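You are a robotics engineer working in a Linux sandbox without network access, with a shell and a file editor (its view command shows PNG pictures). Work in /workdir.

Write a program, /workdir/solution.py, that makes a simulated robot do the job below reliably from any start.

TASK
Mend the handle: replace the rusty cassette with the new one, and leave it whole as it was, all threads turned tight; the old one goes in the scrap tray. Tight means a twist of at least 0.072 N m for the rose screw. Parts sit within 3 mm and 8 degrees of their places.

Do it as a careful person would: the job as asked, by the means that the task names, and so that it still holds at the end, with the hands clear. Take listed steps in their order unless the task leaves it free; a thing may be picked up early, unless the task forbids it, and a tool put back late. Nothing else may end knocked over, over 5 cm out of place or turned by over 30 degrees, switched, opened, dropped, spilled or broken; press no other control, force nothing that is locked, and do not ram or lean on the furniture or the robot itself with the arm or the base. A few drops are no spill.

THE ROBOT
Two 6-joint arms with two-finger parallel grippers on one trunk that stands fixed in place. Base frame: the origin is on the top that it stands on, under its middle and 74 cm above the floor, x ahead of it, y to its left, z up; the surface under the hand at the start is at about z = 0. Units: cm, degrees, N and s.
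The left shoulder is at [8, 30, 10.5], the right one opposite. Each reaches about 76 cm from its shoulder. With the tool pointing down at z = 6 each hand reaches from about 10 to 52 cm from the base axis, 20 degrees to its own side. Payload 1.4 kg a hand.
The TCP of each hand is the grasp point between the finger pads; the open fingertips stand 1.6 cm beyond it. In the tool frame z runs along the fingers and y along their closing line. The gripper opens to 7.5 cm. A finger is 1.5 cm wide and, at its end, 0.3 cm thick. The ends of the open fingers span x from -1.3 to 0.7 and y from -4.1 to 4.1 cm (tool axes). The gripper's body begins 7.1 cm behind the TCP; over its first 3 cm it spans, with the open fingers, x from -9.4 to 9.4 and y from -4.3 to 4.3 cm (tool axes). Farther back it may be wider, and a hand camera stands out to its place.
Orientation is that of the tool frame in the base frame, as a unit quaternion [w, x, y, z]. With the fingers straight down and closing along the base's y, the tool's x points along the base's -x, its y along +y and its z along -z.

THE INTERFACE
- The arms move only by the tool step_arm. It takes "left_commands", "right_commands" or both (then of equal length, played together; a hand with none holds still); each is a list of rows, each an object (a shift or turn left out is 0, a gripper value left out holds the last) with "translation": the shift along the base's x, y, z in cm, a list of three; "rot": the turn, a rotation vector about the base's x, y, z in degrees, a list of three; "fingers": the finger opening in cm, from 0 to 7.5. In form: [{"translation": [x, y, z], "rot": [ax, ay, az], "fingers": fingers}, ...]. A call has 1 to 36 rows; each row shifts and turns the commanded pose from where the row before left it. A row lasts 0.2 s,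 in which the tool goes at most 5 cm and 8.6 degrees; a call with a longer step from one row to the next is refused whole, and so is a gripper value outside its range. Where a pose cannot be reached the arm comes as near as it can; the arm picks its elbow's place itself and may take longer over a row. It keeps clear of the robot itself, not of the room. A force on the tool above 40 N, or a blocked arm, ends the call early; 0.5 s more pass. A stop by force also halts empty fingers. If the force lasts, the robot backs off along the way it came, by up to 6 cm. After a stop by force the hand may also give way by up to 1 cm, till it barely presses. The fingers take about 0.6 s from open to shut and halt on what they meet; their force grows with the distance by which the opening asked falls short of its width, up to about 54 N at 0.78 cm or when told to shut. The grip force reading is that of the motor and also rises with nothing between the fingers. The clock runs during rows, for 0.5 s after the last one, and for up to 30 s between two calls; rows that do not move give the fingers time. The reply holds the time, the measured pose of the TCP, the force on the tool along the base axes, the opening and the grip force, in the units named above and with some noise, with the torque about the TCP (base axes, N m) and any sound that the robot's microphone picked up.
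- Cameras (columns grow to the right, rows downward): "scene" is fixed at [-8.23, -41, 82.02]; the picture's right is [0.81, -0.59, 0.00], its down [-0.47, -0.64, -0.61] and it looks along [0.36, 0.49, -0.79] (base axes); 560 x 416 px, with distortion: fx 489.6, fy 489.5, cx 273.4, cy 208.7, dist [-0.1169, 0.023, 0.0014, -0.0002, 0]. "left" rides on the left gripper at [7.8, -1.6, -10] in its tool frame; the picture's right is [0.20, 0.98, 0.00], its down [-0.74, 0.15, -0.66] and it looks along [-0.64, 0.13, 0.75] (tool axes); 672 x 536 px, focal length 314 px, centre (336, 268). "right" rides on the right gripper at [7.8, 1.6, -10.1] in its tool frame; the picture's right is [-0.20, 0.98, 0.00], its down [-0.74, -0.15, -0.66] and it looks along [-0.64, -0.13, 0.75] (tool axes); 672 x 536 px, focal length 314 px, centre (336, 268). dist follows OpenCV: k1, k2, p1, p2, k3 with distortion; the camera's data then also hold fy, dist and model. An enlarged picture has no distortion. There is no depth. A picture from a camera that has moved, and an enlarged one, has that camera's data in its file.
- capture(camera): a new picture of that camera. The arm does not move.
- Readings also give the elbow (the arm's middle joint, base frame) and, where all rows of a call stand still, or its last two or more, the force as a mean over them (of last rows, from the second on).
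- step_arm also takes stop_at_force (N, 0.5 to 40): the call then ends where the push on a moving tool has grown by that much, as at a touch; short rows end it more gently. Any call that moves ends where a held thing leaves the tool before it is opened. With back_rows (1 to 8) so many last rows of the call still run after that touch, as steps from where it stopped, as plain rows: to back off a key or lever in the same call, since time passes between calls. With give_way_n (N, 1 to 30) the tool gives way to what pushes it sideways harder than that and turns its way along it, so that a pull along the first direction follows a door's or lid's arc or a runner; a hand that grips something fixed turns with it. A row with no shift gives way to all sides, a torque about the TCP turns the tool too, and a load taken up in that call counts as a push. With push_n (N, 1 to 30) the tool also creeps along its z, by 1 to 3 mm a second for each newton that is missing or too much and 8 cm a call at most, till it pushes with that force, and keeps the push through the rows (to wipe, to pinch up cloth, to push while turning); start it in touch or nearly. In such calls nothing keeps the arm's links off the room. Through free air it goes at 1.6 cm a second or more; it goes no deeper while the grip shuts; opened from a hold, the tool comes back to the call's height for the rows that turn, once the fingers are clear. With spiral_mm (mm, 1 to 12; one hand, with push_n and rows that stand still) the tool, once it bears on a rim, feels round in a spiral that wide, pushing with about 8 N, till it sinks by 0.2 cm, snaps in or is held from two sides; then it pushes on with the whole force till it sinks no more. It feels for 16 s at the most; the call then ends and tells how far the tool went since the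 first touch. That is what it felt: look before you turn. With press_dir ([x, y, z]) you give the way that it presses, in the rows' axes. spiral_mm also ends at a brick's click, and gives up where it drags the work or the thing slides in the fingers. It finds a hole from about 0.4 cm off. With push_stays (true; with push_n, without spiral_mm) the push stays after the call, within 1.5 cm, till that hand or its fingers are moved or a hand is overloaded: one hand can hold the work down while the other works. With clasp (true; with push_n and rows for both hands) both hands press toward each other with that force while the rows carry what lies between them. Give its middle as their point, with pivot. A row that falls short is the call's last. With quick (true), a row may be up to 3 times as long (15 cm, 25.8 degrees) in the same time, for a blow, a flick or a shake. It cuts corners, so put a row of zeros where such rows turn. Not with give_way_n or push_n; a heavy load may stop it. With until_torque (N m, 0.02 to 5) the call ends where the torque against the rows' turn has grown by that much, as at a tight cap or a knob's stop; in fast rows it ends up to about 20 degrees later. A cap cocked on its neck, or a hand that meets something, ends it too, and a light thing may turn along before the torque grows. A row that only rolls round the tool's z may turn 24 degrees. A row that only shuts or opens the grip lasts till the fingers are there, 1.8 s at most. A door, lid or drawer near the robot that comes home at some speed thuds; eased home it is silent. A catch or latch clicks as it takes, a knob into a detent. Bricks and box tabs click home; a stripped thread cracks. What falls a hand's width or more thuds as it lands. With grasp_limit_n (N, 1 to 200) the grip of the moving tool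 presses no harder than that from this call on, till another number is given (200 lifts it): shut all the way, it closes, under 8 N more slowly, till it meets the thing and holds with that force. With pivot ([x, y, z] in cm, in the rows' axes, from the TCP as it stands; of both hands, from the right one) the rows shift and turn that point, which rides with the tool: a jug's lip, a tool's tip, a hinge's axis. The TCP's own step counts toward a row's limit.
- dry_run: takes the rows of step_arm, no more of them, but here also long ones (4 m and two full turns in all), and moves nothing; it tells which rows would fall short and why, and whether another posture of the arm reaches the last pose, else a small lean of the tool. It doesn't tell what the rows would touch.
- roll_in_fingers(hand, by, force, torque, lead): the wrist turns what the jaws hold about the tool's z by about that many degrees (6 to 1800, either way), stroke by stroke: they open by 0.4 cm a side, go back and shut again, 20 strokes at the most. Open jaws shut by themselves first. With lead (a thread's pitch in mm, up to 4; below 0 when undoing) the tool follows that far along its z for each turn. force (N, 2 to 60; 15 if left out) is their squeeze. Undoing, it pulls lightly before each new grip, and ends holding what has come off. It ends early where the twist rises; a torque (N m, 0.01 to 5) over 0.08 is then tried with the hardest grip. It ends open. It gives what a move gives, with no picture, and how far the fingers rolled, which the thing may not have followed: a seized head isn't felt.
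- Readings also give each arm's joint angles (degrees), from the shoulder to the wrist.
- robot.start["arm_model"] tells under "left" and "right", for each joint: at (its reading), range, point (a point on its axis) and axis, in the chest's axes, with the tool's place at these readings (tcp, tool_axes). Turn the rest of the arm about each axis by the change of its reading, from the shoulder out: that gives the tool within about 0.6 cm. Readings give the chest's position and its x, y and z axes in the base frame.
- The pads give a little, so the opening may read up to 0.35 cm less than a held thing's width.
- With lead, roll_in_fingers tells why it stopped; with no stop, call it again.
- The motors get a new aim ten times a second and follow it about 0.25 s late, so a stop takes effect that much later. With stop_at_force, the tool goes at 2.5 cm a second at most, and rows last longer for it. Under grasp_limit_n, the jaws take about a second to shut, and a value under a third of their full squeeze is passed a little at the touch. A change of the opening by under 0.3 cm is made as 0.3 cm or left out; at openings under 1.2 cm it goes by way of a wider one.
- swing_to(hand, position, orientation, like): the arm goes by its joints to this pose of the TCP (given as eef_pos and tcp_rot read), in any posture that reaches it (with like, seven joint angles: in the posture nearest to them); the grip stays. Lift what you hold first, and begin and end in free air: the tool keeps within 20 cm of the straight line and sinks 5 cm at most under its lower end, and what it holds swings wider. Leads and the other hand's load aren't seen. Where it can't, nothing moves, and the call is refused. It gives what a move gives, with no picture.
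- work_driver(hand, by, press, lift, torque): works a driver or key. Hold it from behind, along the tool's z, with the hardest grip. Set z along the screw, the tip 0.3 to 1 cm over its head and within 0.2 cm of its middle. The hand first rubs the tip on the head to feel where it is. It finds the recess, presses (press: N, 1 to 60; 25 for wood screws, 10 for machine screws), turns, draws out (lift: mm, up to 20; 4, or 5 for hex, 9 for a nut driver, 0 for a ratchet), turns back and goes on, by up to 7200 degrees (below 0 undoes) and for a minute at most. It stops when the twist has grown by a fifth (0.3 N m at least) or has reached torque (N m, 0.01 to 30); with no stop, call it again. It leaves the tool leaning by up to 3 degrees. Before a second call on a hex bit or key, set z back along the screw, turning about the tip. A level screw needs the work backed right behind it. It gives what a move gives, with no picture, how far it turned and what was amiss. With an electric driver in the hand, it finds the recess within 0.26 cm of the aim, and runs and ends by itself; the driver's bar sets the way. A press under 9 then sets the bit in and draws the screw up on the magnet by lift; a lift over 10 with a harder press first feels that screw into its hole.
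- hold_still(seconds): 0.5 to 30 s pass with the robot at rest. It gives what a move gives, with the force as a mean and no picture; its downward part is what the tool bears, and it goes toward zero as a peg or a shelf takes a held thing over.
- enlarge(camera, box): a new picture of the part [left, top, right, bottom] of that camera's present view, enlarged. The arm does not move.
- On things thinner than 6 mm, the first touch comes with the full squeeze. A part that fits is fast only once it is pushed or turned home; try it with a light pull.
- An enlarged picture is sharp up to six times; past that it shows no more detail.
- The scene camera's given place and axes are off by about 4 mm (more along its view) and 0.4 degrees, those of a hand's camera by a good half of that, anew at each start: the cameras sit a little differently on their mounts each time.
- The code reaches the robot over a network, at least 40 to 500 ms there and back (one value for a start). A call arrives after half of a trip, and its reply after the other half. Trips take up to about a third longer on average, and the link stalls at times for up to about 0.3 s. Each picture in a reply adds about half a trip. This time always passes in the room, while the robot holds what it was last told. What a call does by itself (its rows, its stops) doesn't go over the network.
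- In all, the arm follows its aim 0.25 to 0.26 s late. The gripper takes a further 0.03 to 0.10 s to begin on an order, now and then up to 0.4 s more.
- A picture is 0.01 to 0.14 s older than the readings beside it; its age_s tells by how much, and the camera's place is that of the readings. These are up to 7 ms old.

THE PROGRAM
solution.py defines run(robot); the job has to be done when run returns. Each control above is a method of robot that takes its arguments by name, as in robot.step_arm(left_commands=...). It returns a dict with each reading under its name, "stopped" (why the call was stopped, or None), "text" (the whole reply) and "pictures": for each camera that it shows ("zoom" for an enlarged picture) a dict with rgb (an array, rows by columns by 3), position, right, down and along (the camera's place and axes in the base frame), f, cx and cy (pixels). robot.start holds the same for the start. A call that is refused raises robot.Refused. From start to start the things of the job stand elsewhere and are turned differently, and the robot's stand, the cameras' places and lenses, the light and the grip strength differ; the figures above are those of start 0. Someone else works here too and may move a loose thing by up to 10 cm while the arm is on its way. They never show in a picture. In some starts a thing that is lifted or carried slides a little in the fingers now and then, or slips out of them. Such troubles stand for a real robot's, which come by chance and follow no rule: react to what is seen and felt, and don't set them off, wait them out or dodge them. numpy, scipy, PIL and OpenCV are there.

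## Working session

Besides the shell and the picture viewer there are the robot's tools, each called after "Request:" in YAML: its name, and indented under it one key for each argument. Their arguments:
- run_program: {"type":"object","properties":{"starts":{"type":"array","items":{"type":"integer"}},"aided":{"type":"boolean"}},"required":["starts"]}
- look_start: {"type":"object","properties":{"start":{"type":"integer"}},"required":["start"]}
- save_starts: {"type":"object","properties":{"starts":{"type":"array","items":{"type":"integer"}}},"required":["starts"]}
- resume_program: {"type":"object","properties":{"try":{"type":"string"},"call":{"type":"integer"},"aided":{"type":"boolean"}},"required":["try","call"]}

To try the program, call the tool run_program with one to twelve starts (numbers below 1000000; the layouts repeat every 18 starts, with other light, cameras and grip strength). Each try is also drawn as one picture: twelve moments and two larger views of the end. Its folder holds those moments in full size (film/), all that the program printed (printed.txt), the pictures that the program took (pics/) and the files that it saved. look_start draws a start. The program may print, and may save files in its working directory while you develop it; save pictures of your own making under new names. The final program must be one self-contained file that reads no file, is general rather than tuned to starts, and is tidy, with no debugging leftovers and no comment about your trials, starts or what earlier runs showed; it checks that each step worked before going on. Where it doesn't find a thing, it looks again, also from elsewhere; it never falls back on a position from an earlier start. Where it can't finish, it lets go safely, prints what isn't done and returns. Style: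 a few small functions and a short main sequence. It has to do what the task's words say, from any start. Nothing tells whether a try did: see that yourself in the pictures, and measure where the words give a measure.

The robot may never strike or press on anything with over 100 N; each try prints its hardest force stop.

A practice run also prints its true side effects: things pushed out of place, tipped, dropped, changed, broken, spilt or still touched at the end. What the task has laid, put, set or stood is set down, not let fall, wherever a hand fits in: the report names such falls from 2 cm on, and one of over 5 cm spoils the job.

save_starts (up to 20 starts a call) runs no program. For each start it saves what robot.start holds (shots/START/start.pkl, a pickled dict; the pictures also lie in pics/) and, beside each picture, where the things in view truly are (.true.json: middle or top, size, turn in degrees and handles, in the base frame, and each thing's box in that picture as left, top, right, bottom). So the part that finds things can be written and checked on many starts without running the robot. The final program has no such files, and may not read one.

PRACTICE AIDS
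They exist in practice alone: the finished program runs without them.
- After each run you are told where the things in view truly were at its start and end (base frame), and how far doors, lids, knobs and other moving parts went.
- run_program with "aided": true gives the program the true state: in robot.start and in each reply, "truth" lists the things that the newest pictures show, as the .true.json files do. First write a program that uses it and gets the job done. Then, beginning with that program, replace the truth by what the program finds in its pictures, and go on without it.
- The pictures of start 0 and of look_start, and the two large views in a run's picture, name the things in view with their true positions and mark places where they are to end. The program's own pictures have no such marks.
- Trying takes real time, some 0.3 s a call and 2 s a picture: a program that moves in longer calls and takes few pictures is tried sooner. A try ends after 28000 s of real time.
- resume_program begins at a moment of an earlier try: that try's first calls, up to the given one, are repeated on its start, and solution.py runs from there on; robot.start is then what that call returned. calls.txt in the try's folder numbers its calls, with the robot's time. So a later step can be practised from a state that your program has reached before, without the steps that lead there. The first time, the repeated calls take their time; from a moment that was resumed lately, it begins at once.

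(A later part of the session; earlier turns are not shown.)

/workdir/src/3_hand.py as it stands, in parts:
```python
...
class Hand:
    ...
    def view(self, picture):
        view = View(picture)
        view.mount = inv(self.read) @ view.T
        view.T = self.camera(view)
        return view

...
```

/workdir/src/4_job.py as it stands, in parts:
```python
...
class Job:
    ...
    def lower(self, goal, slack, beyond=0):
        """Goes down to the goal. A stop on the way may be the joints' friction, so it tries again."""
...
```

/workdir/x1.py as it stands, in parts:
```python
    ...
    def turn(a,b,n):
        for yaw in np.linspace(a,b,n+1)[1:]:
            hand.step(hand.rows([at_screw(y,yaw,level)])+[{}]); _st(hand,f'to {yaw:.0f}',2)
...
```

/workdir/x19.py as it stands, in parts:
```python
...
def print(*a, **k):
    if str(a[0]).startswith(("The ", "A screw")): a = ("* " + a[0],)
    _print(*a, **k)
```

Request:
run_program:
  starts: [0,1,2,4,5,6,8,10,12,13,15,16]
  aided: true

```text
start 0: the program ran to its end; ended at 1322 s after 770 calls; force stops 0; side effects: none; picture: runs/122_start0/film.png
truly, at the start (base frame, cm): rose cover middle [23.0, -12.5, 4.8], turned -90.0 degrees; door lever middle [23.0, -7.6, 8.1], turned -90.0 degrees; handle scrap top [33.6, 15.8, 0.4], turned -76.0 degrees; scrap tray middle [33.6, 15.8, 1.1], turned -76.0 degrees; door handle leaflet middle [54.1, 4.1, 13.3], turned -96.0 degrees; cross screwdriver middle [12.7, 7.0, 1.5], turned -109.0 degrees
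truly, at the end (base frame, cm): new cassette middle [23.0, -12.5, 4.0], turned -90.0 degrees; rose plate middle [23.0, -12.5, 4.9], turned -90.0 degrees; rose screw middle [23.0, -10.7, 4.7], turned 180.0 degrees; rose screw middle [23.0, -14.3, 4.7], turned -14.0 degrees; rose cover middle [19.0, -5.5, 4.8], turned -90.0 degrees; door lever middle [17.4, -15.6, 2.8], turned -90.0 degrees; rusty cassette middle [32.8, 16.3, 0.9], turned -60.0 degrees; handle scrap top [33.6, 15.8, 0.4], turned -76.0 degrees; cross screwdriver middle [12.7, 7.0, 1.5], turned -109.0 degrees; scrap tray middle [33.6, 15.8, 1.1], turned -76.0 degrees; door handle leaflet middle [54.1, 4.1, 13.3], turned -96.0 degrees
RESULT ended 1320.5

start 1: the program ran to its end; ended at 1494 s after 1072 calls; force stops 0; side effects: none; picture: runs/122_start1/film.png
truly, at the start (base frame, cm): new cassette middle [22.5, -20.5, 0.5], turned 69.0 degrees; rose cover middle [28.0, -2.5, 4.8], turned -90.0 degrees; door lever middle [28.0, 2.4, 8.1], turned -90.0 degrees; handle scrap top [38.5, 27.8, 0.4], turned -76.0 degrees; scrap tray middle [38.5, 27.8, 1.1], turned -76.0 degrees; cross screwdriver middle [19.6, 22.6, 1.5], turned -113.0 degrees; door handle leaflet middle [57.5, -4.6, 13.3], turned -97.0 degrees
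truly, at the end (base frame, cm): new cassette middle [28.0, -2.5, 4.0], turned 85.0 degrees; rose plate middle [28.0, -2.5, 4.9], turned 90.0 degrees; rose screw middle [28.0, -4.3, 4.7], turned -145.0 degrees; rose screw middle [28.0, -0.7, 4.7], turned -43.0 degrees; rose cover middle [24.0, 4.5, 4.8], turned -90.0 degrees; door lever middle [22.5, -5.7, 2.8], turned -90.0 degrees; rusty cassette middle [37.6, 28.3, 0.9], turned 0.0 degrees; handle scrap top [38.5, 27.8, 0.4], turned -76.0 degrees; cross screwdriver middle [19.6, 22.6, 1.5], turned -113.0 degrees; door handle leaflet middle [57.5, -4.6, 13.3], turned -97.0 degrees; scrap tray middle [38.5, 27.8, 1.1], turned -76.0 degrees
RESULT ended 1493.6

start 2: the program ran to its end; ended at 1547 s after 755 calls; force stops 0; side effects: none; picture: runs/122_start2/film.png
truly, at the start (base frame, cm): new cassette middle [36.4, -33.1, 0.5], turned 167.0 degrees; rose cover middle [33.0, -22.5, 4.8], turned -90.0 degrees; door lever middle [33.0, -17.6, 8.1], turned -90.0 degrees; handle scrap top [49.9, 2.8, 0.4], turned -82.0 degrees; cross screwdriver middle [32.1, 7.4, 1.5], turned -118.0 degrees; door handle leaflet middle [67.3, -19.7, 13.3], turned -91.0 degrees; scrap tray middle [49.9, 2.8, 1.1], turned -82.0 degrees
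truly, at the end (base frame, cm): new cassette middle [33.0, -22.5, 4.0], turned -90.0 degrees; rose plate middle [26.5, -8.0, 3.9], turned -135.0 degrees; rose screw middle [27.7, -6.5, 3.3], turned 99.0 degrees; rose screw middle [37.9, 2.4, 0.3], turned 133.0 degrees; rose cover middle [29.0, -15.6, 4.8], turned -60.0 degrees; door lever middle [27.6, -25.4, 2.8], turned -92.0 degrees; rusty cassette middle [49.3, 2.8, 0.9], turned -60.0 degrees; handle scrap top [49.9, 2.8, 0.4], turned -82.0 degrees; cross screwdriver middle [32.1, 7.4, 1.5], turned -118.0 degrees; scrap tray middle [49.9, 2.8, 1.1], turned -82.0 degrees; door handle leaflet middle [67.3, -19.7, 13.3], turned -91.0 degrees
RESULT failed the screws do not hang rightly in the plate 1546.4

start 4: the program ran to its end; ended at 1155 s after 714 calls; force stops 0; side effects: none; picture: runs/122_start4/film.png
truly, at the start (base frame, cm): new cassette middle [13.8, -6.8, 0.5], turned -51.0 degrees; rose cover middle [28.0, -2.5, 4.8], turned -90.0 degrees; door lever middle [28.0, 2.4, 8.1], turned -90.0 degrees; handle scrap top [36.3, 20.9, 0.4], turned -111.0 degrees; scrap tray middle [36.3, 20.9, 1.1], turned -111.0 degrees; cross screwdriver middle [21.3, 31.2, 1.5], turned -109.0 degrees; door handle leaflet middle [57.9, 0.4, 13.3], turned -80.0 degrees
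truly, at the end (base frame, cm): new cassette middle [28.0, -2.5, 4.0], turned -90.0 degrees; rose plate middle [28.0, -2.5, 4.9], turned -90.0 degrees; rose screw middle [28.0, -0.7, 4.7], turned -140.0 degrees; rose screw middle [28.0, -4.3, 4.7], turned 47.0 degrees; rose cover middle [24.1, 4.6, 4.8], turned -90.0 degrees; door lever middle [33.9, -5.5, 2.8], turned -92.0 degrees; rusty cassette middle [35.6, 21.1, 0.9], turned -120.0 degrees; handle scrap top [36.3, 20.9, 0.4], turned -111.0 degrees; cross screwdriver middle [21.3, 31.2, 1.5], turned -109.0 degrees; scrap tray middle [36.3, 20.9, 1.1], turned -111.0 degrees; door handle leaflet middle [57.9, 0.4, 13.3], turned -80.0 degrees
RESULT ended 1154.0

start 5: the program ran to its end; ended at 1268 s after 857 calls; force stops 0; side effects: none; picture: runs/122_start5/film.png
truly, at the start (base frame, cm): new cassette middle [19.7, -23.1, 0.5], turned -162.0 degrees; rose cover middle [33.0, -7.5, 4.8], turned -90.0 degrees; door lever middle [33.0, -2.6, 8.1], turned -90.0 degrees; handle scrap top [46.1, 24.4, 0.4], turned -105.0 degrees; scrap tray middle [46.1, 24.4, 1.1], turned -105.0 degrees; door handle leaflet middle [65.0, -11.7, 13.3], turned -97.0 degrees
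truly, at the end (base frame, cm): new cassette middle [33.0, -7.5, 4.0], turned -90.0 degrees; rose plate middle [33.0, -7.5, 4.9], turned -90.0 degrees; rose screw middle [33.0, -5.7, 4.7], turned 94.0 degrees; rose screw middle [33.0, -9.3, 4.7], turned 74.0 degrees; rose cover middle [28.9, -0.5, 4.8], turned -90.0 degrees; door lever middle [27.5, -10.7, 2.8], turned -90.0 degrees; rusty cassette middle [45.0, 24.6, 0.9], turned -30.0 degrees; handle scrap top [46.1, 24.5, 0.4], turned -105.0 degrees; cross screwdriver middle [20.1, 12.4, 1.5], turned -58.0 degrees; scrap tray middle [46.1, 24.5, 1.1], turned -105.0 degrees; door handle leaflet middle [65.0, -11.7, 13.3], turned -97.0 degrees
RESULT ended 1267.3

start 6: the program ran to its end; ended at 1016 s after 690 calls; force stops 0; side effects: none; picture: runs/122_start6/film.png
truly, at the start (base frame, cm): new cassette middle [45.7, -30.2, 0.5], turned 122.0 degrees; rose cover middle [33.0, -7.5, 4.8], turned -90.0 degrees; door lever middle [33.0, -2.6, 8.1], turned -90.0 degrees; handle scrap top [47.9, 10.0, 0.4], turned -84.0 degrees; cross screwdriver middle [21.7, 20.5, 1.5], turned -128.0 degrees; scrap tray middle [47.9, 10.0, 1.1], turned -84.0 degrees; door handle leaflet middle [68.7, -3.9, 13.3], turned -92.0 degrees
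truly, at the end (base frame, cm): new cassette middle [33.0, -7.5, 4.0], turned 90.0 degrees; rose plate middle [33.0, -7.5, 4.9], turned -89.0 degrees; rose screw middle [33.0, -5.7, 4.7], turned 103.0 degrees; rose screw middle [33.0, -9.3, 4.7], turned 73.0 degrees; rose cover middle [28.9, -0.6, 4.8], turned -90.0 degrees; door lever middle [27.5, -10.6, 2.8], turned -90.0 degrees; rusty cassette middle [47.3, 10.6, 0.9], turned -60.0 degrees; handle scrap top [47.9, 10.0, 0.4], turned -84.0 degrees; scrap tray middle [47.9, 10.0, 1.1], turned -84.0 degrees; cross screwdriver middle [21.7, 20.5, 1.5], turned -128.0 degrees; door handle leaflet middle [68.7, -3.9, 13.3], turned -92.0 degrees
RESULT ended 1015.5

start 8: the program ran to its end; ended at 1048 s after 721 calls; force stops 0; side effects: none; picture: runs/122_start8/film.png
truly, at the start (base frame, cm): new cassette middle [29.6, -14.8, 0.5], turned 86.0 degrees; rose cover middle [28.0, -2.5, 4.8], turned -90.0 degrees; door lever middle [28.0, 2.4, 8.1], turned -90.0 degrees; handle scrap top [40.9, 28.2, 0.4], turned -97.0 degrees; scrap tray middle [40.9, 28.2, 1.1], turned -97.0 degrees; cross screwdriver middle [20.7, 29.5, 1.5], turned -122.0 degrees; door handle leaflet middle [61.0, 2.5, 13.3], turned -98.0 degrees
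truly, at the end (base frame, cm): new cassette middle [28.0, -2.5, 4.0], turned 90.0 degrees; rose plate middle [28.0, -2.5, 4.9], turned 90.0 degrees; rose screw middle [28.0, -4.3, 4.7], turned -1.0 degrees; rose screw middle [28.0, -0.7, 4.7], turned -10.0 degrees; rose cover middle [23.9, 4.4, 4.8], turned -90.0 degrees; door lever middle [22.5, -5.7, 2.8], turned -90.0 degrees; rusty cassette middle [39.8, 28.1, 0.9], turned 0.0 degrees; handle scrap top [40.9, 28.2, 0.4], turned -97.0 degrees; door handle leaflet middle [61.0, 2.5, 13.3], turned -98.0 degrees; cross screwdriver middle [20.7, 29.5, 1.5], turned -122.0 degrees; scrap tray middle [40.9, 28.2, 1.1], turned -97.0 degrees
RESULT ended 1047.4

start 10: the program ran to its end; ended at 1877 s after 1273 calls; force stops 0; side effects: none; picture: runs/122_start10/film.png
truly, at the start (base frame, cm): new cassette middle [16.9, -7.6, 0.5], turned 165.0 degrees; rose cover middle [33.0, -12.5, 4.8], turned -90.0 degrees; door lever middle [33.0, -7.6, 8.1], turned -90.0 degrees; handle scrap top [43.0, 19.4, 0.4], turned -69.0 degrees; scrap tray middle [43.0, 19.4, 1.1], turned -69.0 degrees; cross screwdriver middle [26.5, 20.7, 1.5], turned -103.0 degrees; door handle leaflet middle [64.8, -12.9, 13.3], turned -83.0 degrees
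truly, at the end (base frame, cm): new cassette middle [33.0, -12.5, 4.0], turned 90.0 degrees; rose plate middle [33.0, -12.5, 4.9], turned -90.0 degrees; rose screw middle [33.0, -10.7, 4.7], turned -17.0 degrees; rose screw middle [33.0, -14.3, 4.7], turned 122.0 degrees; rose cover middle [29.0, -5.5, 4.8], turned -60.0 degrees; door lever middle [27.4, -15.5, 2.8], turned -90.0 degrees; rusty cassette middle [42.2, 19.8, 0.9], turned -60.0 degrees; handle scrap top [43.0, 19.4, 0.4], turned -69.0 degrees; cross screwdriver middle [26.5, 20.7, 1.5], turned -103.0 degrees; door handle leaflet middle [64.8, -12.9, 13.3], turned -83.0 degrees; scrap tray middle [43.0, 19.4, 1.1], turned -69.0 degrees
RESULT ended 1876.4

start 12: the program ran to its end; ended at 1317 s after 948 calls; force stops 0; side effects: none; picture: runs/122_start12/film.png
truly, at the start (base frame, cm): new cassette middle [32.7, -25.4, 0.5], turned -123.0 degrees; rose cover middle [23.0, -22.5, 4.8], turned -90.0 degrees; door lever middle [23.0, -17.6, 8.1], turned -90.0 degrees; handle scrap top [33.5, 0.7, 0.4], turned -90.0 degrees; door handle leaflet middle [57.0, -5.0, 13.3], turned -84.0 degrees; scrap tray middle [33.5, 0.7, 1.1], turned -90.0 degrees; cross screwdriver middle [15.1, 4.8, 1.5], turned -84.0 degrees
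truly, at the end (base frame, cm): new cassette middle [23.0, -22.5, 4.0], turned -90.0 degrees; rose plate middle [23.0, -22.5, 4.9], turned -90.0 degrees; rose screw middle [23.0, -20.7, 4.7], turned -3.0 degrees; rose screw middle [23.0, -24.3, 4.7], turned 71.0 degrees; rose cover middle [18.9, -15.3, 4.8], turned -59.0 degrees; door lever middle [17.2, -25.6, 2.8], turned -90.0 degrees; rusty cassette middle [32.7, 0.0, 0.9], turned -60.0 degrees; handle scrap top [33.5, 0.7, 0.4], turned -90.0 degrees; scrap tray middle [33.5, 0.7, 1.1], turned -90.0 degrees; cross screwdriver middle [15.1, 4.8, 1.5], turned -84.0 degrees; door handle leaflet middle [57.0, -5.0, 13.3], turned -84.0 degrees
RESULT ended 1316.3

start 13: the program ran to its end; ended at 1049 s after 685 calls; force stops 0; side effects: none; picture: runs/122_start13/film.png
truly, at the start (base frame, cm): new cassette middle [19.1, -21.5, 0.5], turned -31.0 degrees; rose cover middle [33.0, -17.5, 4.8], turned -90.0 degrees; door lever middle [33.0, -12.6, 8.1], turned -90.0 degrees; handle scrap top [41.1, 14.9, 0.4], turned -70.0 degrees; scrap tray middle [41.1, 14.9, 1.1], turned -70.0 degrees; cross screwdriver middle [25.4, 8.9, 1.5], turned -102.0 degrees; door handle leaflet middle [64.3, -5.1, 13.3], turned -91.0 degrees
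truly, at the end (base frame, cm): new cassette middle [33.0, -17.5, 4.0], turned -90.0 degrees; rose plate middle [33.0, -17.5, 4.9], turned -90.0 degrees; rose screw middle [33.0, -15.7, 4.7], turned 154.0 degrees; rose screw middle [33.0, -19.3, 4.7], turned 38.0 degrees; rose cover middle [29.0, -10.5, 4.8], turned -60.0 degrees; door lever middle [38.7, -20.6, 2.8], turned -90.0 degrees; rusty cassette middle [40.9, 14.4, 0.9], turned -60.0 degrees; handle scrap top [41.1, 14.9, 0.4], turned -70.0 degrees; cross screwdriver middle [25.4, 8.9, 1.5], turned -102.0 degrees; door handle leaflet middle [64.3, -5.1, 13.3], turned -91.0 degrees; scrap tray middle [41.1, 14.9, 1.1], turned -70.0 degrees
RESULT ended 1048.2

start 15: the program ran to its end; ended at 2013 s after 1155 calls; force stops 0; side effects: none; picture: runs/122_start15/film.png
truly, at the start (base frame, cm): new cassette middle [33.9, -24.7, 0.5], turned -72.0 degrees; rose cover middle [28.0, -2.5, 4.8], turned -90.0 degrees; door lever middle [28.0, 2.4, 8.1], turned -90.0 degrees; handle scrap top [41.0, 29.5, 0.4], turned -63.0 degrees; scrap tray middle [41.0, 29.5, 1.1], turned -63.0 degrees; cross screwdriver middle [21.2, 32.2, 1.5], turned -122.0 degrees; door handle leaflet middle [57.2, -4.7, 13.3], turned -95.0 degrees
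truly, at the end (base frame, cm): new cassette middle [28.0, -2.5, 4.0], turned -91.0 degrees; rose plate middle [28.0, -2.5, 4.9], turned -90.0 degrees; rose screw middle [28.0, -0.7, 4.7], turned 95.0 degrees; rose screw middle [28.0, -4.3, 4.7], turned -89.0 degrees; rose cover middle [24.0, 4.6, 4.8], turned -90.0 degrees; door lever middle [22.4, -5.6, 2.8], turned -90.0 degrees; rusty cassette middle [39.5, 29.5, 0.9], turned -30.0 degrees; handle scrap top [41.0, 29.5, 0.4], turned -63.0 degrees; door handle leaflet middle [57.2, -4.7, 13.3], turned -95.0 degrees; scrap tray middle [41.0, 29.5, 1.1], turned -63.0 degrees; cross screwdriver middle [21.2, 32.2, 1.5], turned -122.0 degrees
RESULT ended 2011.3

start 16: the program ran to its end; ended at 1535 s after 897 calls; force stops 0; side effects: none; picture: runs/122_start16/film.png
truly, at the start (base frame, cm): new cassette middle [38.4, -22.4, 0.5], turned 113.0 degrees; rose cover middle [33.0, 2.5, 4.8], turned -90.0 degrees; door lever middle [33.0, 7.4, 8.1], turned -90.0 degrees; handle scrap top [49.2, 31.5, 0.4], turned -104.0 degrees; scrap tray middle [49.2, 31.5, 1.1], turned -104.0 degrees; cross screwdriver middle [20.4, 26.7, 1.5], turned -63.0 degrees; door handle leaflet middle [60.8, -1.0, 13.3], turned -98.0 degrees
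truly, at the end (base frame, cm): new cassette middle [33.0, 2.5, 4.0], turned 90.0 degrees; rose plate middle [33.0, 2.5, 4.9], turned 89.0 degrees; rose screw middle [33.0, 0.7, 4.7], turned -108.0 degrees; rose screw middle [33.0, 4.3, 4.7], turned -68.0 degrees; rose cover middle [33.0, 14.3, 4.8], turned -30.0 degrees; door lever middle [27.6, -0.7, 2.8], turned -91.0 degrees; rusty cassette middle [47.8, 31.6, 0.9], turned -60.0 degrees; handle scrap top [49.2, 31.5, 0.4], turned -104.0 degrees; door handle leaflet middle [60.8, -1.0, 13.3], turned -98.0 degrees; cross screwdriver middle [20.4, 26.7, 1.5], turned -63.0 degrees; scrap tray middle [49.2, 31.5, 1.1], turned -104.0 degrees
RESULT ended 1533.1
```

```bash
cd /workdir; python3 t67.py 122; grep -h "^\* " runs/122_start*/log.txt | sort | uniq -c | sort -rn
```

```text
68 landings 55 ok; mounts 56 rejected in hand 5 pushes 49
flipped [np.int64(24), np.int64(32)] tilt [0.44 0.62 0.73 0.85] miss [ 4.   12.   16.25 30.  ]
122/1 l [-33.  -8.  25.  33.] [ 0.4 -0.4] [ 0.47  0.6  -0.92] 0.021 [-0.34  0.33] [ 0.05 -0.19  0.25] MISS0
122/1 l [17. 50. -8. 67.] [-0.4 -0.4] [-0.6 -0.6  0.4] 0.014 [-0.33 -0.33] [0.04 0.07 0.27] MISS0
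122/1 l [33. -8. 25. -8.] [-0.4  0.4] [-0.6  -0.14  0.13] 0.004 [ 0.39 -0.38] [-0.15 -0.16 -0.04] MISS0
122/10 r [-33.  67.  41.  67.] [-0.4 -0.4] [-0.6  -0.6  -1.18] 0.017 [0.35 0.36] [-0.19 -0.02 -0.33] MISS01
122/10 r [-41. -67. -25. -67.] [0.4 0.4] [ 0.6   0.01 -0.25] 0.011 [-0.35 -0.33] [-0.13  0.07  0.14] MISS1
122/12 r [33. 25. 17.  0.] [-0.4 -0.4] [ 0.57 -0.23  0.25] 0.012 [0.38 0.36] [-0.07  0.1   0.02] MISS1
122/12 r [ 25. -50.   8.   0.] [-0.4  0.4] [-0.23 -0.46  0.27] 0.025 [ 0.38 -0.38] [ 0.04  0.05 -0.05] MISS1
122/15 l [-133.  -25.    8.  -33.] [0.4 0.4] [ 0.19 -0.6  -2.24] 0.019 [-0.31 -0.42] [-0.18  0.04 -0.2 ] MISS0
122/15 l [ 25.   0. -25.  -8.] [-0.4  0.4] [-0.6 -0.6  0.8] 0.012 [ 0.41 -0.4 ] [-0.19  0.01 -0.09] MISS01
122/15 l [ 0.  8.  8. -8.] [-0.4 -0.4] [ 0.6  -0.6  -0.13] 0.022 [0.38 0.36] [ 0.06  0.17 -0.23] MISS01
122/16 l [-17.  -8. -58.   8.] [ 0.4 -0.4] [ 0.6  -0.17  0.65] 0.017 [-0.33  0.34] [-0.13  0.08  0.2 ] MISS0
122/16 l [  8.   0. -33. -25.] [0.4 0.4] [-0.51  0.51  0.65] 0.012 [0.38 0.36] [-0.08 -0.13 -0.25] MISS0
122/5 r [ -8. -33.  33. -17.] [-0.4  0.4] [-0.17 -0.51 -0.65] 0.008 [ 0.37 -0.42] [-0.02  0.13 -0.33] MISS01
     13 * The plate: a screw has missed its thread.
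      5 * The plate: its screws do not hang right.
      3 * The plate: it has slipped out of the fingers.
      2 * The plate: the left hand has lost its load on its way.
      2 * The plate: something is in the way down.
      2 * The new cassette: the right hand has lost its load on its way.
      1 * The rusty cassette: the tray has moved.
      1 * The plate: the right hand has lost its load on its way.
      1 * The lever: the right hand has lost its load on its way.
      1 * The lever: something is in the way down.
      1 * The lever: it is not where it was.
```

```bash
cd /workdir; cat > t68.py <<'E'
# all landings, in the plate's frame: own offsets, corner, tilt, yaw, outcome for each screw
import glob, re, numpy as np, sys, pickle
num = lambda s: np.array([float(x) for x in re.findall(r"-?\d+\.?\d*(?:e-?\d+)?|nan", s)])
np.set_printoptions(precision=3, suppress=True, linewidth=200)
def landings(pattern=("09[3-9]", "1[0-9][0-9]")):
  rows = []
  for f in sorted(sum((glob.glob(f"runs/{p}_start*/log.txt") for p in pattern), [])):
    L = open(f).read().split("\n"); side = None
    for i, l in enumerate(L):
        if l.startswith("PLAN plate"): side = l.split()[2][0]
        if l.startswith("   to "): yaw = int(re.search(r"yaw (-?\d+)", l)[1]); pyaw = int(re.search(r"\] (-?\d+)", l)[1])
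        if l.lower().startswith("   own") and any(x.lower().startswith("   own") for x in L[i - 10:i]):
            j = i + 1; turn = None
            while j < len(L) and L[j].startswith(("   turn", "   lowered", "   stop")):
                if L[j].startswith("   turn"): turn = num(L[j])
                j += 1
            if turn is None: continue
            bad = None
            for x in L[j:j + 22]:
                if "in the way" in x: bad = "WAY"; break
                if x.startswith("HEADS"):
                    h = num(x)[1:].reshape(2, 3); bad = ~(np.linalg.norm(h, axis=1) < .12); break
            if bad is None: continue
            s = -1 if abs(pyaw) == 180 else 1
            o = num(l); first = num([x for x in L[i - 10:i] if x.lower().startswith("   own")][-1])
            if "OWN" in l: own, own1, corner, tilt, pz = o[:4] / 1000, first[:4] / 1000, np.sign(o[4:6]), o[6:8], o[8]; corner1 = np.sign(first[4:6])
            else: own, own1, corner, tilt, pz = o[:4], first[:4], np.ones(2), np.zeros(2), o[4]; corner1 = corner
            rows.append(dict(run=f.split("/")[1].replace("_start", "/"), side=side, s=s, hand=(yaw - pyaw + 180) % 360 - 180, own=own.reshape(2, 2), own1=own1.reshape(2, 2), corner=corner, corner1=corner1, tilt=tilt, yaw=pz,
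                             left=turn[10:13] * [s, s, 1], pos=s * (turn[1:3] + turn[4:6]), way=isinstance(bad, str), bad=np.array([True, True]) if isinstance(bad, str) else bad[::s], new="OWN" in l, line=i))
  return rows
if __name__ == "__main__":
    from scipy.optimize import minimize
    R = landings()
    def errs(p, r):
        a, b, c, bx, by, d = p[:6]
        own = (r["own"] + r["own1"]) / 2
        t = r["tilt"] - r["left"][:2]
        return a * own + b * r["corner"] + c * np.array([-t[1], t[0]]) + [bx, by] + d * np.radians(r["yaw"] - r["left"][2]) * np.array([[-1.8, 0], [1.8, 0]])
    def nll(p):
        out = 0
        for r in R:
            q = 1 / (1 + np.exp(-(np.linalg.norm(errs(p, r), axis=1) - p[6]) / abs(p[7]))) * .98 + .003
            ok = np.prod(1 - q)
            out -= np.log(1 - ok) if r["way"] or r["bad"].all() else np.log(np.prod(np.where(r["bad"], q, 1 - q)))
        return out
    p0 = np.array([1, .035, .0367, 0, 0, 1, .055, .01])
    print(len(R), "model as assumed", round(minimize(lambda x: nll(np.r_[p0[:6], x]), p0[6:], method="Nelder-Mead").fun, 1))
    for free in ([1], [2], [1, 2], [1, 2, 3, 4], [1, 2, 3, 4, 5]):
        def full(x): p = p0.copy(); p[free + [6, 7]] = x; return p
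        f = minimize(lambda x: nll(full(x)), p0[free + [6, 7]] + .002, method="Nelder-Mead", options=dict(maxiter=1500, xatol=1e-3, fatol=.02)); print(free, round(f.fun, 1), full(f.x))
E
OMP_NUM_THREADS=1 python3 t68.py
```

```text
170 model as assumed 81.0
[1] 79.2 [1.    0.048 0.037 0.    0.    1.    0.088 0.021]
[2] 70.8 [ 1.     0.035 -0.011  0.     0.     1.     0.067  0.011]
[1, 2] 70.3 [ 1.     0.038 -0.009  0.     0.     1.     0.069  0.012]
[1, 2, 3, 4] 71.2 [ 1.     0.036 -0.012  0.001  0.008  1.     0.073  0.013]
[1, 2, 3, 4, 5] 63.8 [ 1.     0.042 -0.004 -0.013 -0.002  0.76   0.064  0.009]
```

```bash
cd /workdir; cat > t69.py <<'E'
from t68 import *
from scipy.optimize import minimize
R = landings(); A = lambda k: np.array([r[k] for r in R])
own2, own1, corner, tilt, left, yaw, way, bad, hand, s = map(A, ("own", "own1", "corner", "tilt", "left", "yaw", "way", "bad", "hand", "s"))
side = np.where(A("side") == "l", 1, -1); h = np.radians(hand); view = np.c_[np.cos(h), np.sin(h)]; perp = np.c_[-np.sin(h), np.cos(h)]
both = way | bad.all(1)
D = dict(w=.5, b=.035, c=-.007, bx=0, by=0, d=1, kv=0, kp=0, ks=0, lx=1, shrink=1, n=2, r=.06, s=.01, sy=0, wx=0, wy=0)
def errs(p):
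    own = p["w"] * own1 + (1 - p["w"]) * own2; t = tilt - p["lx"] * left[:, :2]
    z = yaw - p["lx"] * left[:, 2]
    common = ((p["b"] - p["shrink"] * .035 * abs(z[:, None]) / 6) * corner + p["c"] * np.c_[-t[:, 1], t[:, 0]] + [p["bx"], p["by"]] + p["kv"] * view + p["kp"] * perp + p["ks"] * perp * side[:, None] + s[:, None] * [p["wx"], p["wy"]])
    return own + common[:, None] + p["d"] * np.radians(z)[:, None, None] * np.array([[-1.8, 0], [1.8, 0]]) + p["sy"] * np.array([[0, 1], [0, -1]])
def nll(p):
    q = 1 / (1 + np.exp(-((abs(errs(p)) ** p["n"]).sum(-1) ** (1 / p["n"]) - p["r"]) / abs(p["s"]))) * .98 + .003
    return -np.where(both, np.log(1 - np.prod(1 - q, 1)), np.log(np.prod(np.where(bad, q, 1 - q), 1))).sum()
def fit(free, **fixed):
    keys = free.split() + ["r", "s"]; P = D | fixed; x0 = np.array([P[k] for k in keys], float)
    sc = np.array([.3 if k in ("w", "d", "lx", "shrink", "n") else .01 for k in keys])
    f = minimize(lambda x: nll(P | dict(zip(keys, x0 + x * sc))), 0 * x0, method="Powell")
    p = P | dict(zip(keys, x0 + f.x * sc)); print(round(f.fun, 1), fixed, {k: round(float(p[k]), 3) for k in keys}); return p
if __name__ == "__main__":
    print(len(R), bad.any(1).sum(), "hands", np.unique(hand, return_counts=True))
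    for free in ("", "c", "b", "w", "d", "lx", "bx by", "wx wy", "kv", "kp", "ks", "sy", "kv ks", "kv kp b c"): fit(free)
    fit("", n=8); fit("kv", n=8)
E
OMP_NUM_THREADS=1 python3 t69.py 2>&1 | grep -v Warn
```

```text
  q = 1 / (1 + np.exp(-((abs(errs(p)) ** p["n"]).sum(-1) ** (1 / p["n"]) - p["r"]) / abs(p["s"]))) * .98 + .003
170 27 hands (array([-165, -164, -150,  -45,  -30,  -15,    0,   15,   30,   45,  135,  150,  165]), array([16,  1, 10,  3, 14, 12, 24, 34, 21, 24,  3,  6,  2]))
72.5 {} {'r': 0.063, 's': 0.011}
72.4 {} {'c': -0.011, 'r': 0.065, 's': 0.011}
69.7 {} {'b': 0.041, 'r': 0.066, 's': 0.011}
63.3 {} {'w': -0.538, 'r': 0.063, 's': 0.009}
71.5 {} {'d': 0.818, 'r': 0.064, 's': 0.011}
71.3 {} {'lx': 2.077, 'r': 0.064, 's': 0.01}
70.6 {} {'bx': -0.004, 'by': 0.004, 'r': 0.061, 's': 0.01}
66.9 {} {'wx': -0.012, 'wy': -0.001, 'r': 0.06, 's': 0.009}
65.7 {} {'kv': -0.014, 'r': 0.06, 's': 0.009}
72.4 {} {'kp': 0.002, 'r': 0.063, 's': 0.011}
71.9 {} {'ks': -0.004, 'r': 0.064, 's': 0.01}
72.2 {} {'sy': -0.003, 'r': 0.064, 's': 0.011}
65.3 {} {'kv': -0.014, 'ks': -0.002, 'r': 0.061, 's': 0.009}
59.2 {} {'kv': -0.016, 'kp': -0.0, 'b': 0.042, 'c': -0.006, 'r': 0.06, 's': 0.007}
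72.6 {'n': 8} {'r': 0.058, 's': 0.01}
69.6 {'n': 8} {'kv': -0.01, 'r': 0.056, 's': 0.009}
```

```bash
cd /workdir; cat > t70.py <<'E'
from t69 import *
for free in ("", "kv", "kv b", "kv b w", "kv b d", "kv b lx", "kv b wx wy", "kv b bx by", "kv b c", "kv b shrink", "kv b sy"): p = fit(free, w=0)
fit("kv b", w=0, n=8)
p = fit("kv b", w=0); e = np.linalg.norm(errs(p), axis=-1).max(1)
for lo, hi in zip([0, .02, .03, .04, .05, .06, .07], [.02, .03, .04, .05, .06, .07, 1]): print(lo, ((e >= lo) & (e < hi)).sum(), bad.any(1)[(e >= lo) & (e < hi)].sum(), end=" | ")
print(); print("own2-own1", (own2 - own1).std((0, 1)), "along view", np.mean(((own2 - own1) * view[:, None]).sum(-1)), "along corner", np.mean((own2 - own1) * A("corner1")[:, None], (0, 1)))
for r, x in zip(R, errs(p)):
    if r["bad"].any() and np.linalg.norm(x, axis=1).max() < .056: print(r["run"], r["side"], r["hand"], r["own1"].ravel(), r["own"].ravel(), r["corner1"], r["corner"], x.ravel(), r["bad"], r["pos"])
E
OMP_NUM_THREADS=1 python3 t70.py 2>&1 | grep -vE "Warn|q = "
```

```text
66.2 {'w': 0} {'r': 0.06, 's': 0.009}
59.2 {'w': 0} {'kv': -0.012, 'r': 0.058, 's': 0.007}
55.5 {'w': 0} {'kv': -0.012, 'b': 0.04, 'r': 0.06, 's': 0.007}
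55.5 {'w': 0} {'kv': -0.012, 'b': 0.04, 'w': -0.001, 'r': 0.06, 's': 0.007}
54.2 {'w': 0} {'kv': -0.012, 'b': 0.041, 'd': 0.855, 'r': 0.06, 's': 0.007}
54.3 {'w': 0} {'kv': -0.011, 'b': 0.041, 'lx': 1.828, 'r': 0.061, 's': 0.007}
54.9 {'w': 0} {'kv': -0.006, 'b': 0.04, 'wx': -0.007, 'wy': -0.001, 'r': 0.059, 's': 0.007}
55.3 {'w': 0} {'kv': -0.012, 'b': 0.041, 'bx': -0.002, 'by': -0.001, 'r': 0.06, 's': 0.007}
55.2 {'w': 0} {'kv': -0.012, 'b': 0.04, 'c': -0.011, 'r': 0.061, 's': 0.007}
55.0 {'w': 0} {'kv': -0.013, 'b': 0.038, 'shrink': 0.443, 'r': 0.059, 's': 0.007}
54.7 {'w': 0} {'kv': -0.013, 'b': 0.041, 'sy': -0.004, 'r': 0.061, 's': 0.007}
61.2 {'w': 0, 'n': 8} {'kv': -0.013, 'b': 0.042, 'r': 0.058, 's': 0.008}
55.5 {'w': 0} {'kv': -0.012, 'b': 0.04, 'r': 0.06, 's': 0.007}
0 20 0 | 0.02 40 0 | 0.03 39 2 | 0.04 35 4 | 0.05 24 11 | 0.06 9 7 | 0.07 3 3 | 
own2-own1 [0.009 0.008] along view -0.0012174243043433838 along corner [0.005 0.006]
093/255 r 45 [ 0.08 -0.04 -0.02 -0.03] [ 0.08 -0.04 -0.02 -0.03] [1. 1.] [1. 1.] [ 0.051 -0.017  0.052 -0.007] [ True False] [-0.34 -0.35]
093/255 r 45 [-0.03 -0.01 -0.08  0.02] [-0.03  0.   -0.08  0.02] [1. 1.] [1. 1.] [-0.037  0.026 -0.022  0.046] [False  True] [-0.39 -0.39]
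093/256 l -30 [ 0.   -0.09 -0.02 -0.06] [ 0.02 -0.07 -0.02 -0.04] [1. 1.] [1. 1.] [ 0.029 -0.028  0.022  0.002] [ True False] [-0.36 -0.36]
121/336 r 0 [-0.02 -0.01 -0.03 -0.02] [-0.02  0.   -0.03 -0.02] [1. 1.] [1. 1.] [ 0.005  0.041 -0.001  0.021] [ True  True] [-0.3  -0.37]
121/339 l 15 [-0.03 -0.09 -0.02 -0.08] [-0.02 -0.09 -0.02 -0.08] [1. 1.] [1. 1.] [ 0.011 -0.053  0.004 -0.043] [ True  True] [-0.31 -0.38]
122/1 l -165 [0.017 0.058 0.    0.067] [ 0.017  0.05  -0.008  0.067] [-1. -1.] [-1. -1.] [-0.018  0.018 -0.035  0.035] [False  True] [0.33 0.33]
122/1 l 15 [0.033 0.    0.05  0.   ] [ 0.033 -0.008  0.025 -0.008] [-1. -1.] [-1.  1.] [-0.023  0.031 -0.02   0.031] [ True False] [ 0.39 -0.38]
122/10 r -15 [-0.033 -0.067 -0.017 -0.075] [-0.041 -0.067 -0.025 -0.067] [1. 1.] [1. 1.] [-0.003 -0.031 -0.012 -0.031] [False  True] [-0.35 -0.33]
122/12 r 30 [ 0.033 -0.042  0.017  0.   ] [ 0.025 -0.05   0.008  0.   ] [-1.  1.] [-1.  1.] [-0.037 -0.016 -0.034  0.034] [False  True] [ 0.38 -0.38]
122/16 l -150 [ 0.008  0.    -0.033 -0.025] [ 0.008  0.    -0.033 -0.025] [1. 1.] [1. 1.] [0.028 0.045 0.043 0.02 ] [False  True] [-0.38 -0.36]
122/5 r 0 [ 0.017 -0.05   0.05  -0.033] [-0.008 -0.033  0.033 -0.017] [-1.  1.] [-1.  1.] [-0.053  0.006 -0.032  0.022] [ True  True] [ 0.37 -0.42]
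```

```bash
cd /workdir; for f in runs/122_start*/log.txt runs/121_start341/log.txt; do grep -B5 -A0 "lost its load" $f | grep -E "lifted|   to |carry|stop:|HEARD|lost its" | sed -E 's/stopped in row ([0-9]+).*pose /row \1/; s/ +/ /g' | cut -c1-150 | sed "s|^|$(echo $f | cut -d/ -f2 | sed s/_start/:/) |"; done; grep -E "^\* |STEP" runs/122_start2/log.txt | tail -8
```

```text
122:10  HEARD pop at 56.6
122:10  lifted 2.0 [ 0.4 -0.2 -2.5] [-0.14 0.09 0.13]
122:10  to [-5.6 -8. 0.8] 0 yaw 90 56.6 call 40
122:10  carry [13.1 13.1 13.1 13.1 13.1 13.1 13.1 10.7 10.7 10.7 8. 8. 8. 8. 8. 8. 8. 8. ]
122:10  stop: row 11[-2.42 -3.88 10.49]
122:10 * The lever: the right hand has lost its load on its way.
122:15  lifted 4.86 [ 1.3 -1. -1.4] [-0.2 -0.05 0.12]
122:15  to [0. 0. 4.5] 0 yaw 15 1135.2 call 587
122:15  carry [ 8. 8. 8. 8.9 8.9 10.4 10.4 10.4 10.4 10.4 10.4 10.4 10.4 10.4 10.4 10.4 10.4 11.3 11.3 13.1 13.1 13.1 11.3]
122:15  stop: row 7i [-4.95 11.53 10.28]
122:15 * The plate: the left hand has lost its load on its way.
122:15  lifted 4.86 [-0.3 0.1 -0.8] [-0.1 -0.02 0.18]
122:15  to [-6.44 14.44 3.5 ] -45 yaw -30 1375.7 call 738
122:15  carry [11.3 13.1 13.1 13.1 11.3 11. 10.4 10.4 10.4 10.4 10.4 10.4 10.4 10.4 10.4 10.4 10.4 8.9 8.9 8. 8. 8. ]
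122:15  stop: row 5i [-0.7 1.59 13.04]
122:15 * The plate: the left hand has lost its load on its way.
122:2  lifted 4.85 [-0.4 1. -0.7] [-0.1 -0.14 0.15]
122:2  to [-6.44 14.44 3.5 ] -45 yaw -15 609.7 call 259
122:2  carry [11.3 13.1 13.1 10.7 10.7 10.7 10.7 10.7 10.7 10.7 8.9 8. 8. ]
122:2  HEARD thud at 613.5
122:2  stop: row 15[-5.69 12.84 9.84]
122:2 * The plate: the right hand has lost its load on its way.
122:2  lifted 4.75 [-0.1 0.4 -0.8] [-0.11 -0.01 0.21]
122:2  to [0. 0. 3.5] -180 yaw 75 784.8 call 338
122:2  carry [ 6.2 6.2 6.2 6.2 6.2 6.2 6.2 6.2 6.2 6.8 9.8 11.3 11.3 11.3 11.3 11.3 11.3]
122:2  stop: row 18[ 0.64 -2.04 11.18]
122:2 * The new cassette: the right hand has lost its load on its way.
122:8  lifted 4.75 [-0.4 -0.3 -0.9] [-0.08 -0.08 0.2 ]
122:8  to [0. 0. 3.5] 0 yaw 15 520.7 call 277
122:8  carry [ 6.2 6.2 6.2 6.2 6.2 6.2 6.2 6.2 6.2 6.2 6.8 8.3 11. 11.3 11.3 11.3 11.3 11.3]
122:8  stop: row 8 [ 1.93 -7.27 6.19]
122:8 * The new cassette: the right hand has lost its load on its way.
121:341  lifted 2.02 [-0.2 0.4 -1.5] [ 0.02 -0.07 0.13]
121:341  to [0. 0. 6.1] 0 yaw 90 1314.5 call 585
121:341  carry [ 8. 8. 8. 8. 8. 8. 8. 10.7 10.7 10.7 10.7 13.1 13.1 13.1 13.1 13.1 13.1]
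121:341  stop: row 4 [-4.53 -7.18 8.05]
121:341 The lever: the right hand has lost its load on its way.
  | back [-0.03  0.08 -0.01] [-1.8 -0.9 -0.2]=== STEP 7 tries after call 134 t 313.1
  | back [0.08 0.12 0.13] [0.9 0.5 0. ]=== STEP 8 bring after call 210 t 537.1
* The plate: it has slipped out of the fingers.
* The plate: the right hand has lost its load on its way.
=== STEP 9 bring after call 303 t 707.2
=== STEP 10 bring after call 329 t 767.1
* The new cassette: the right hand has lost its load on its way.
=== STEP 11 mount_plate after call 365 t 834.1
```

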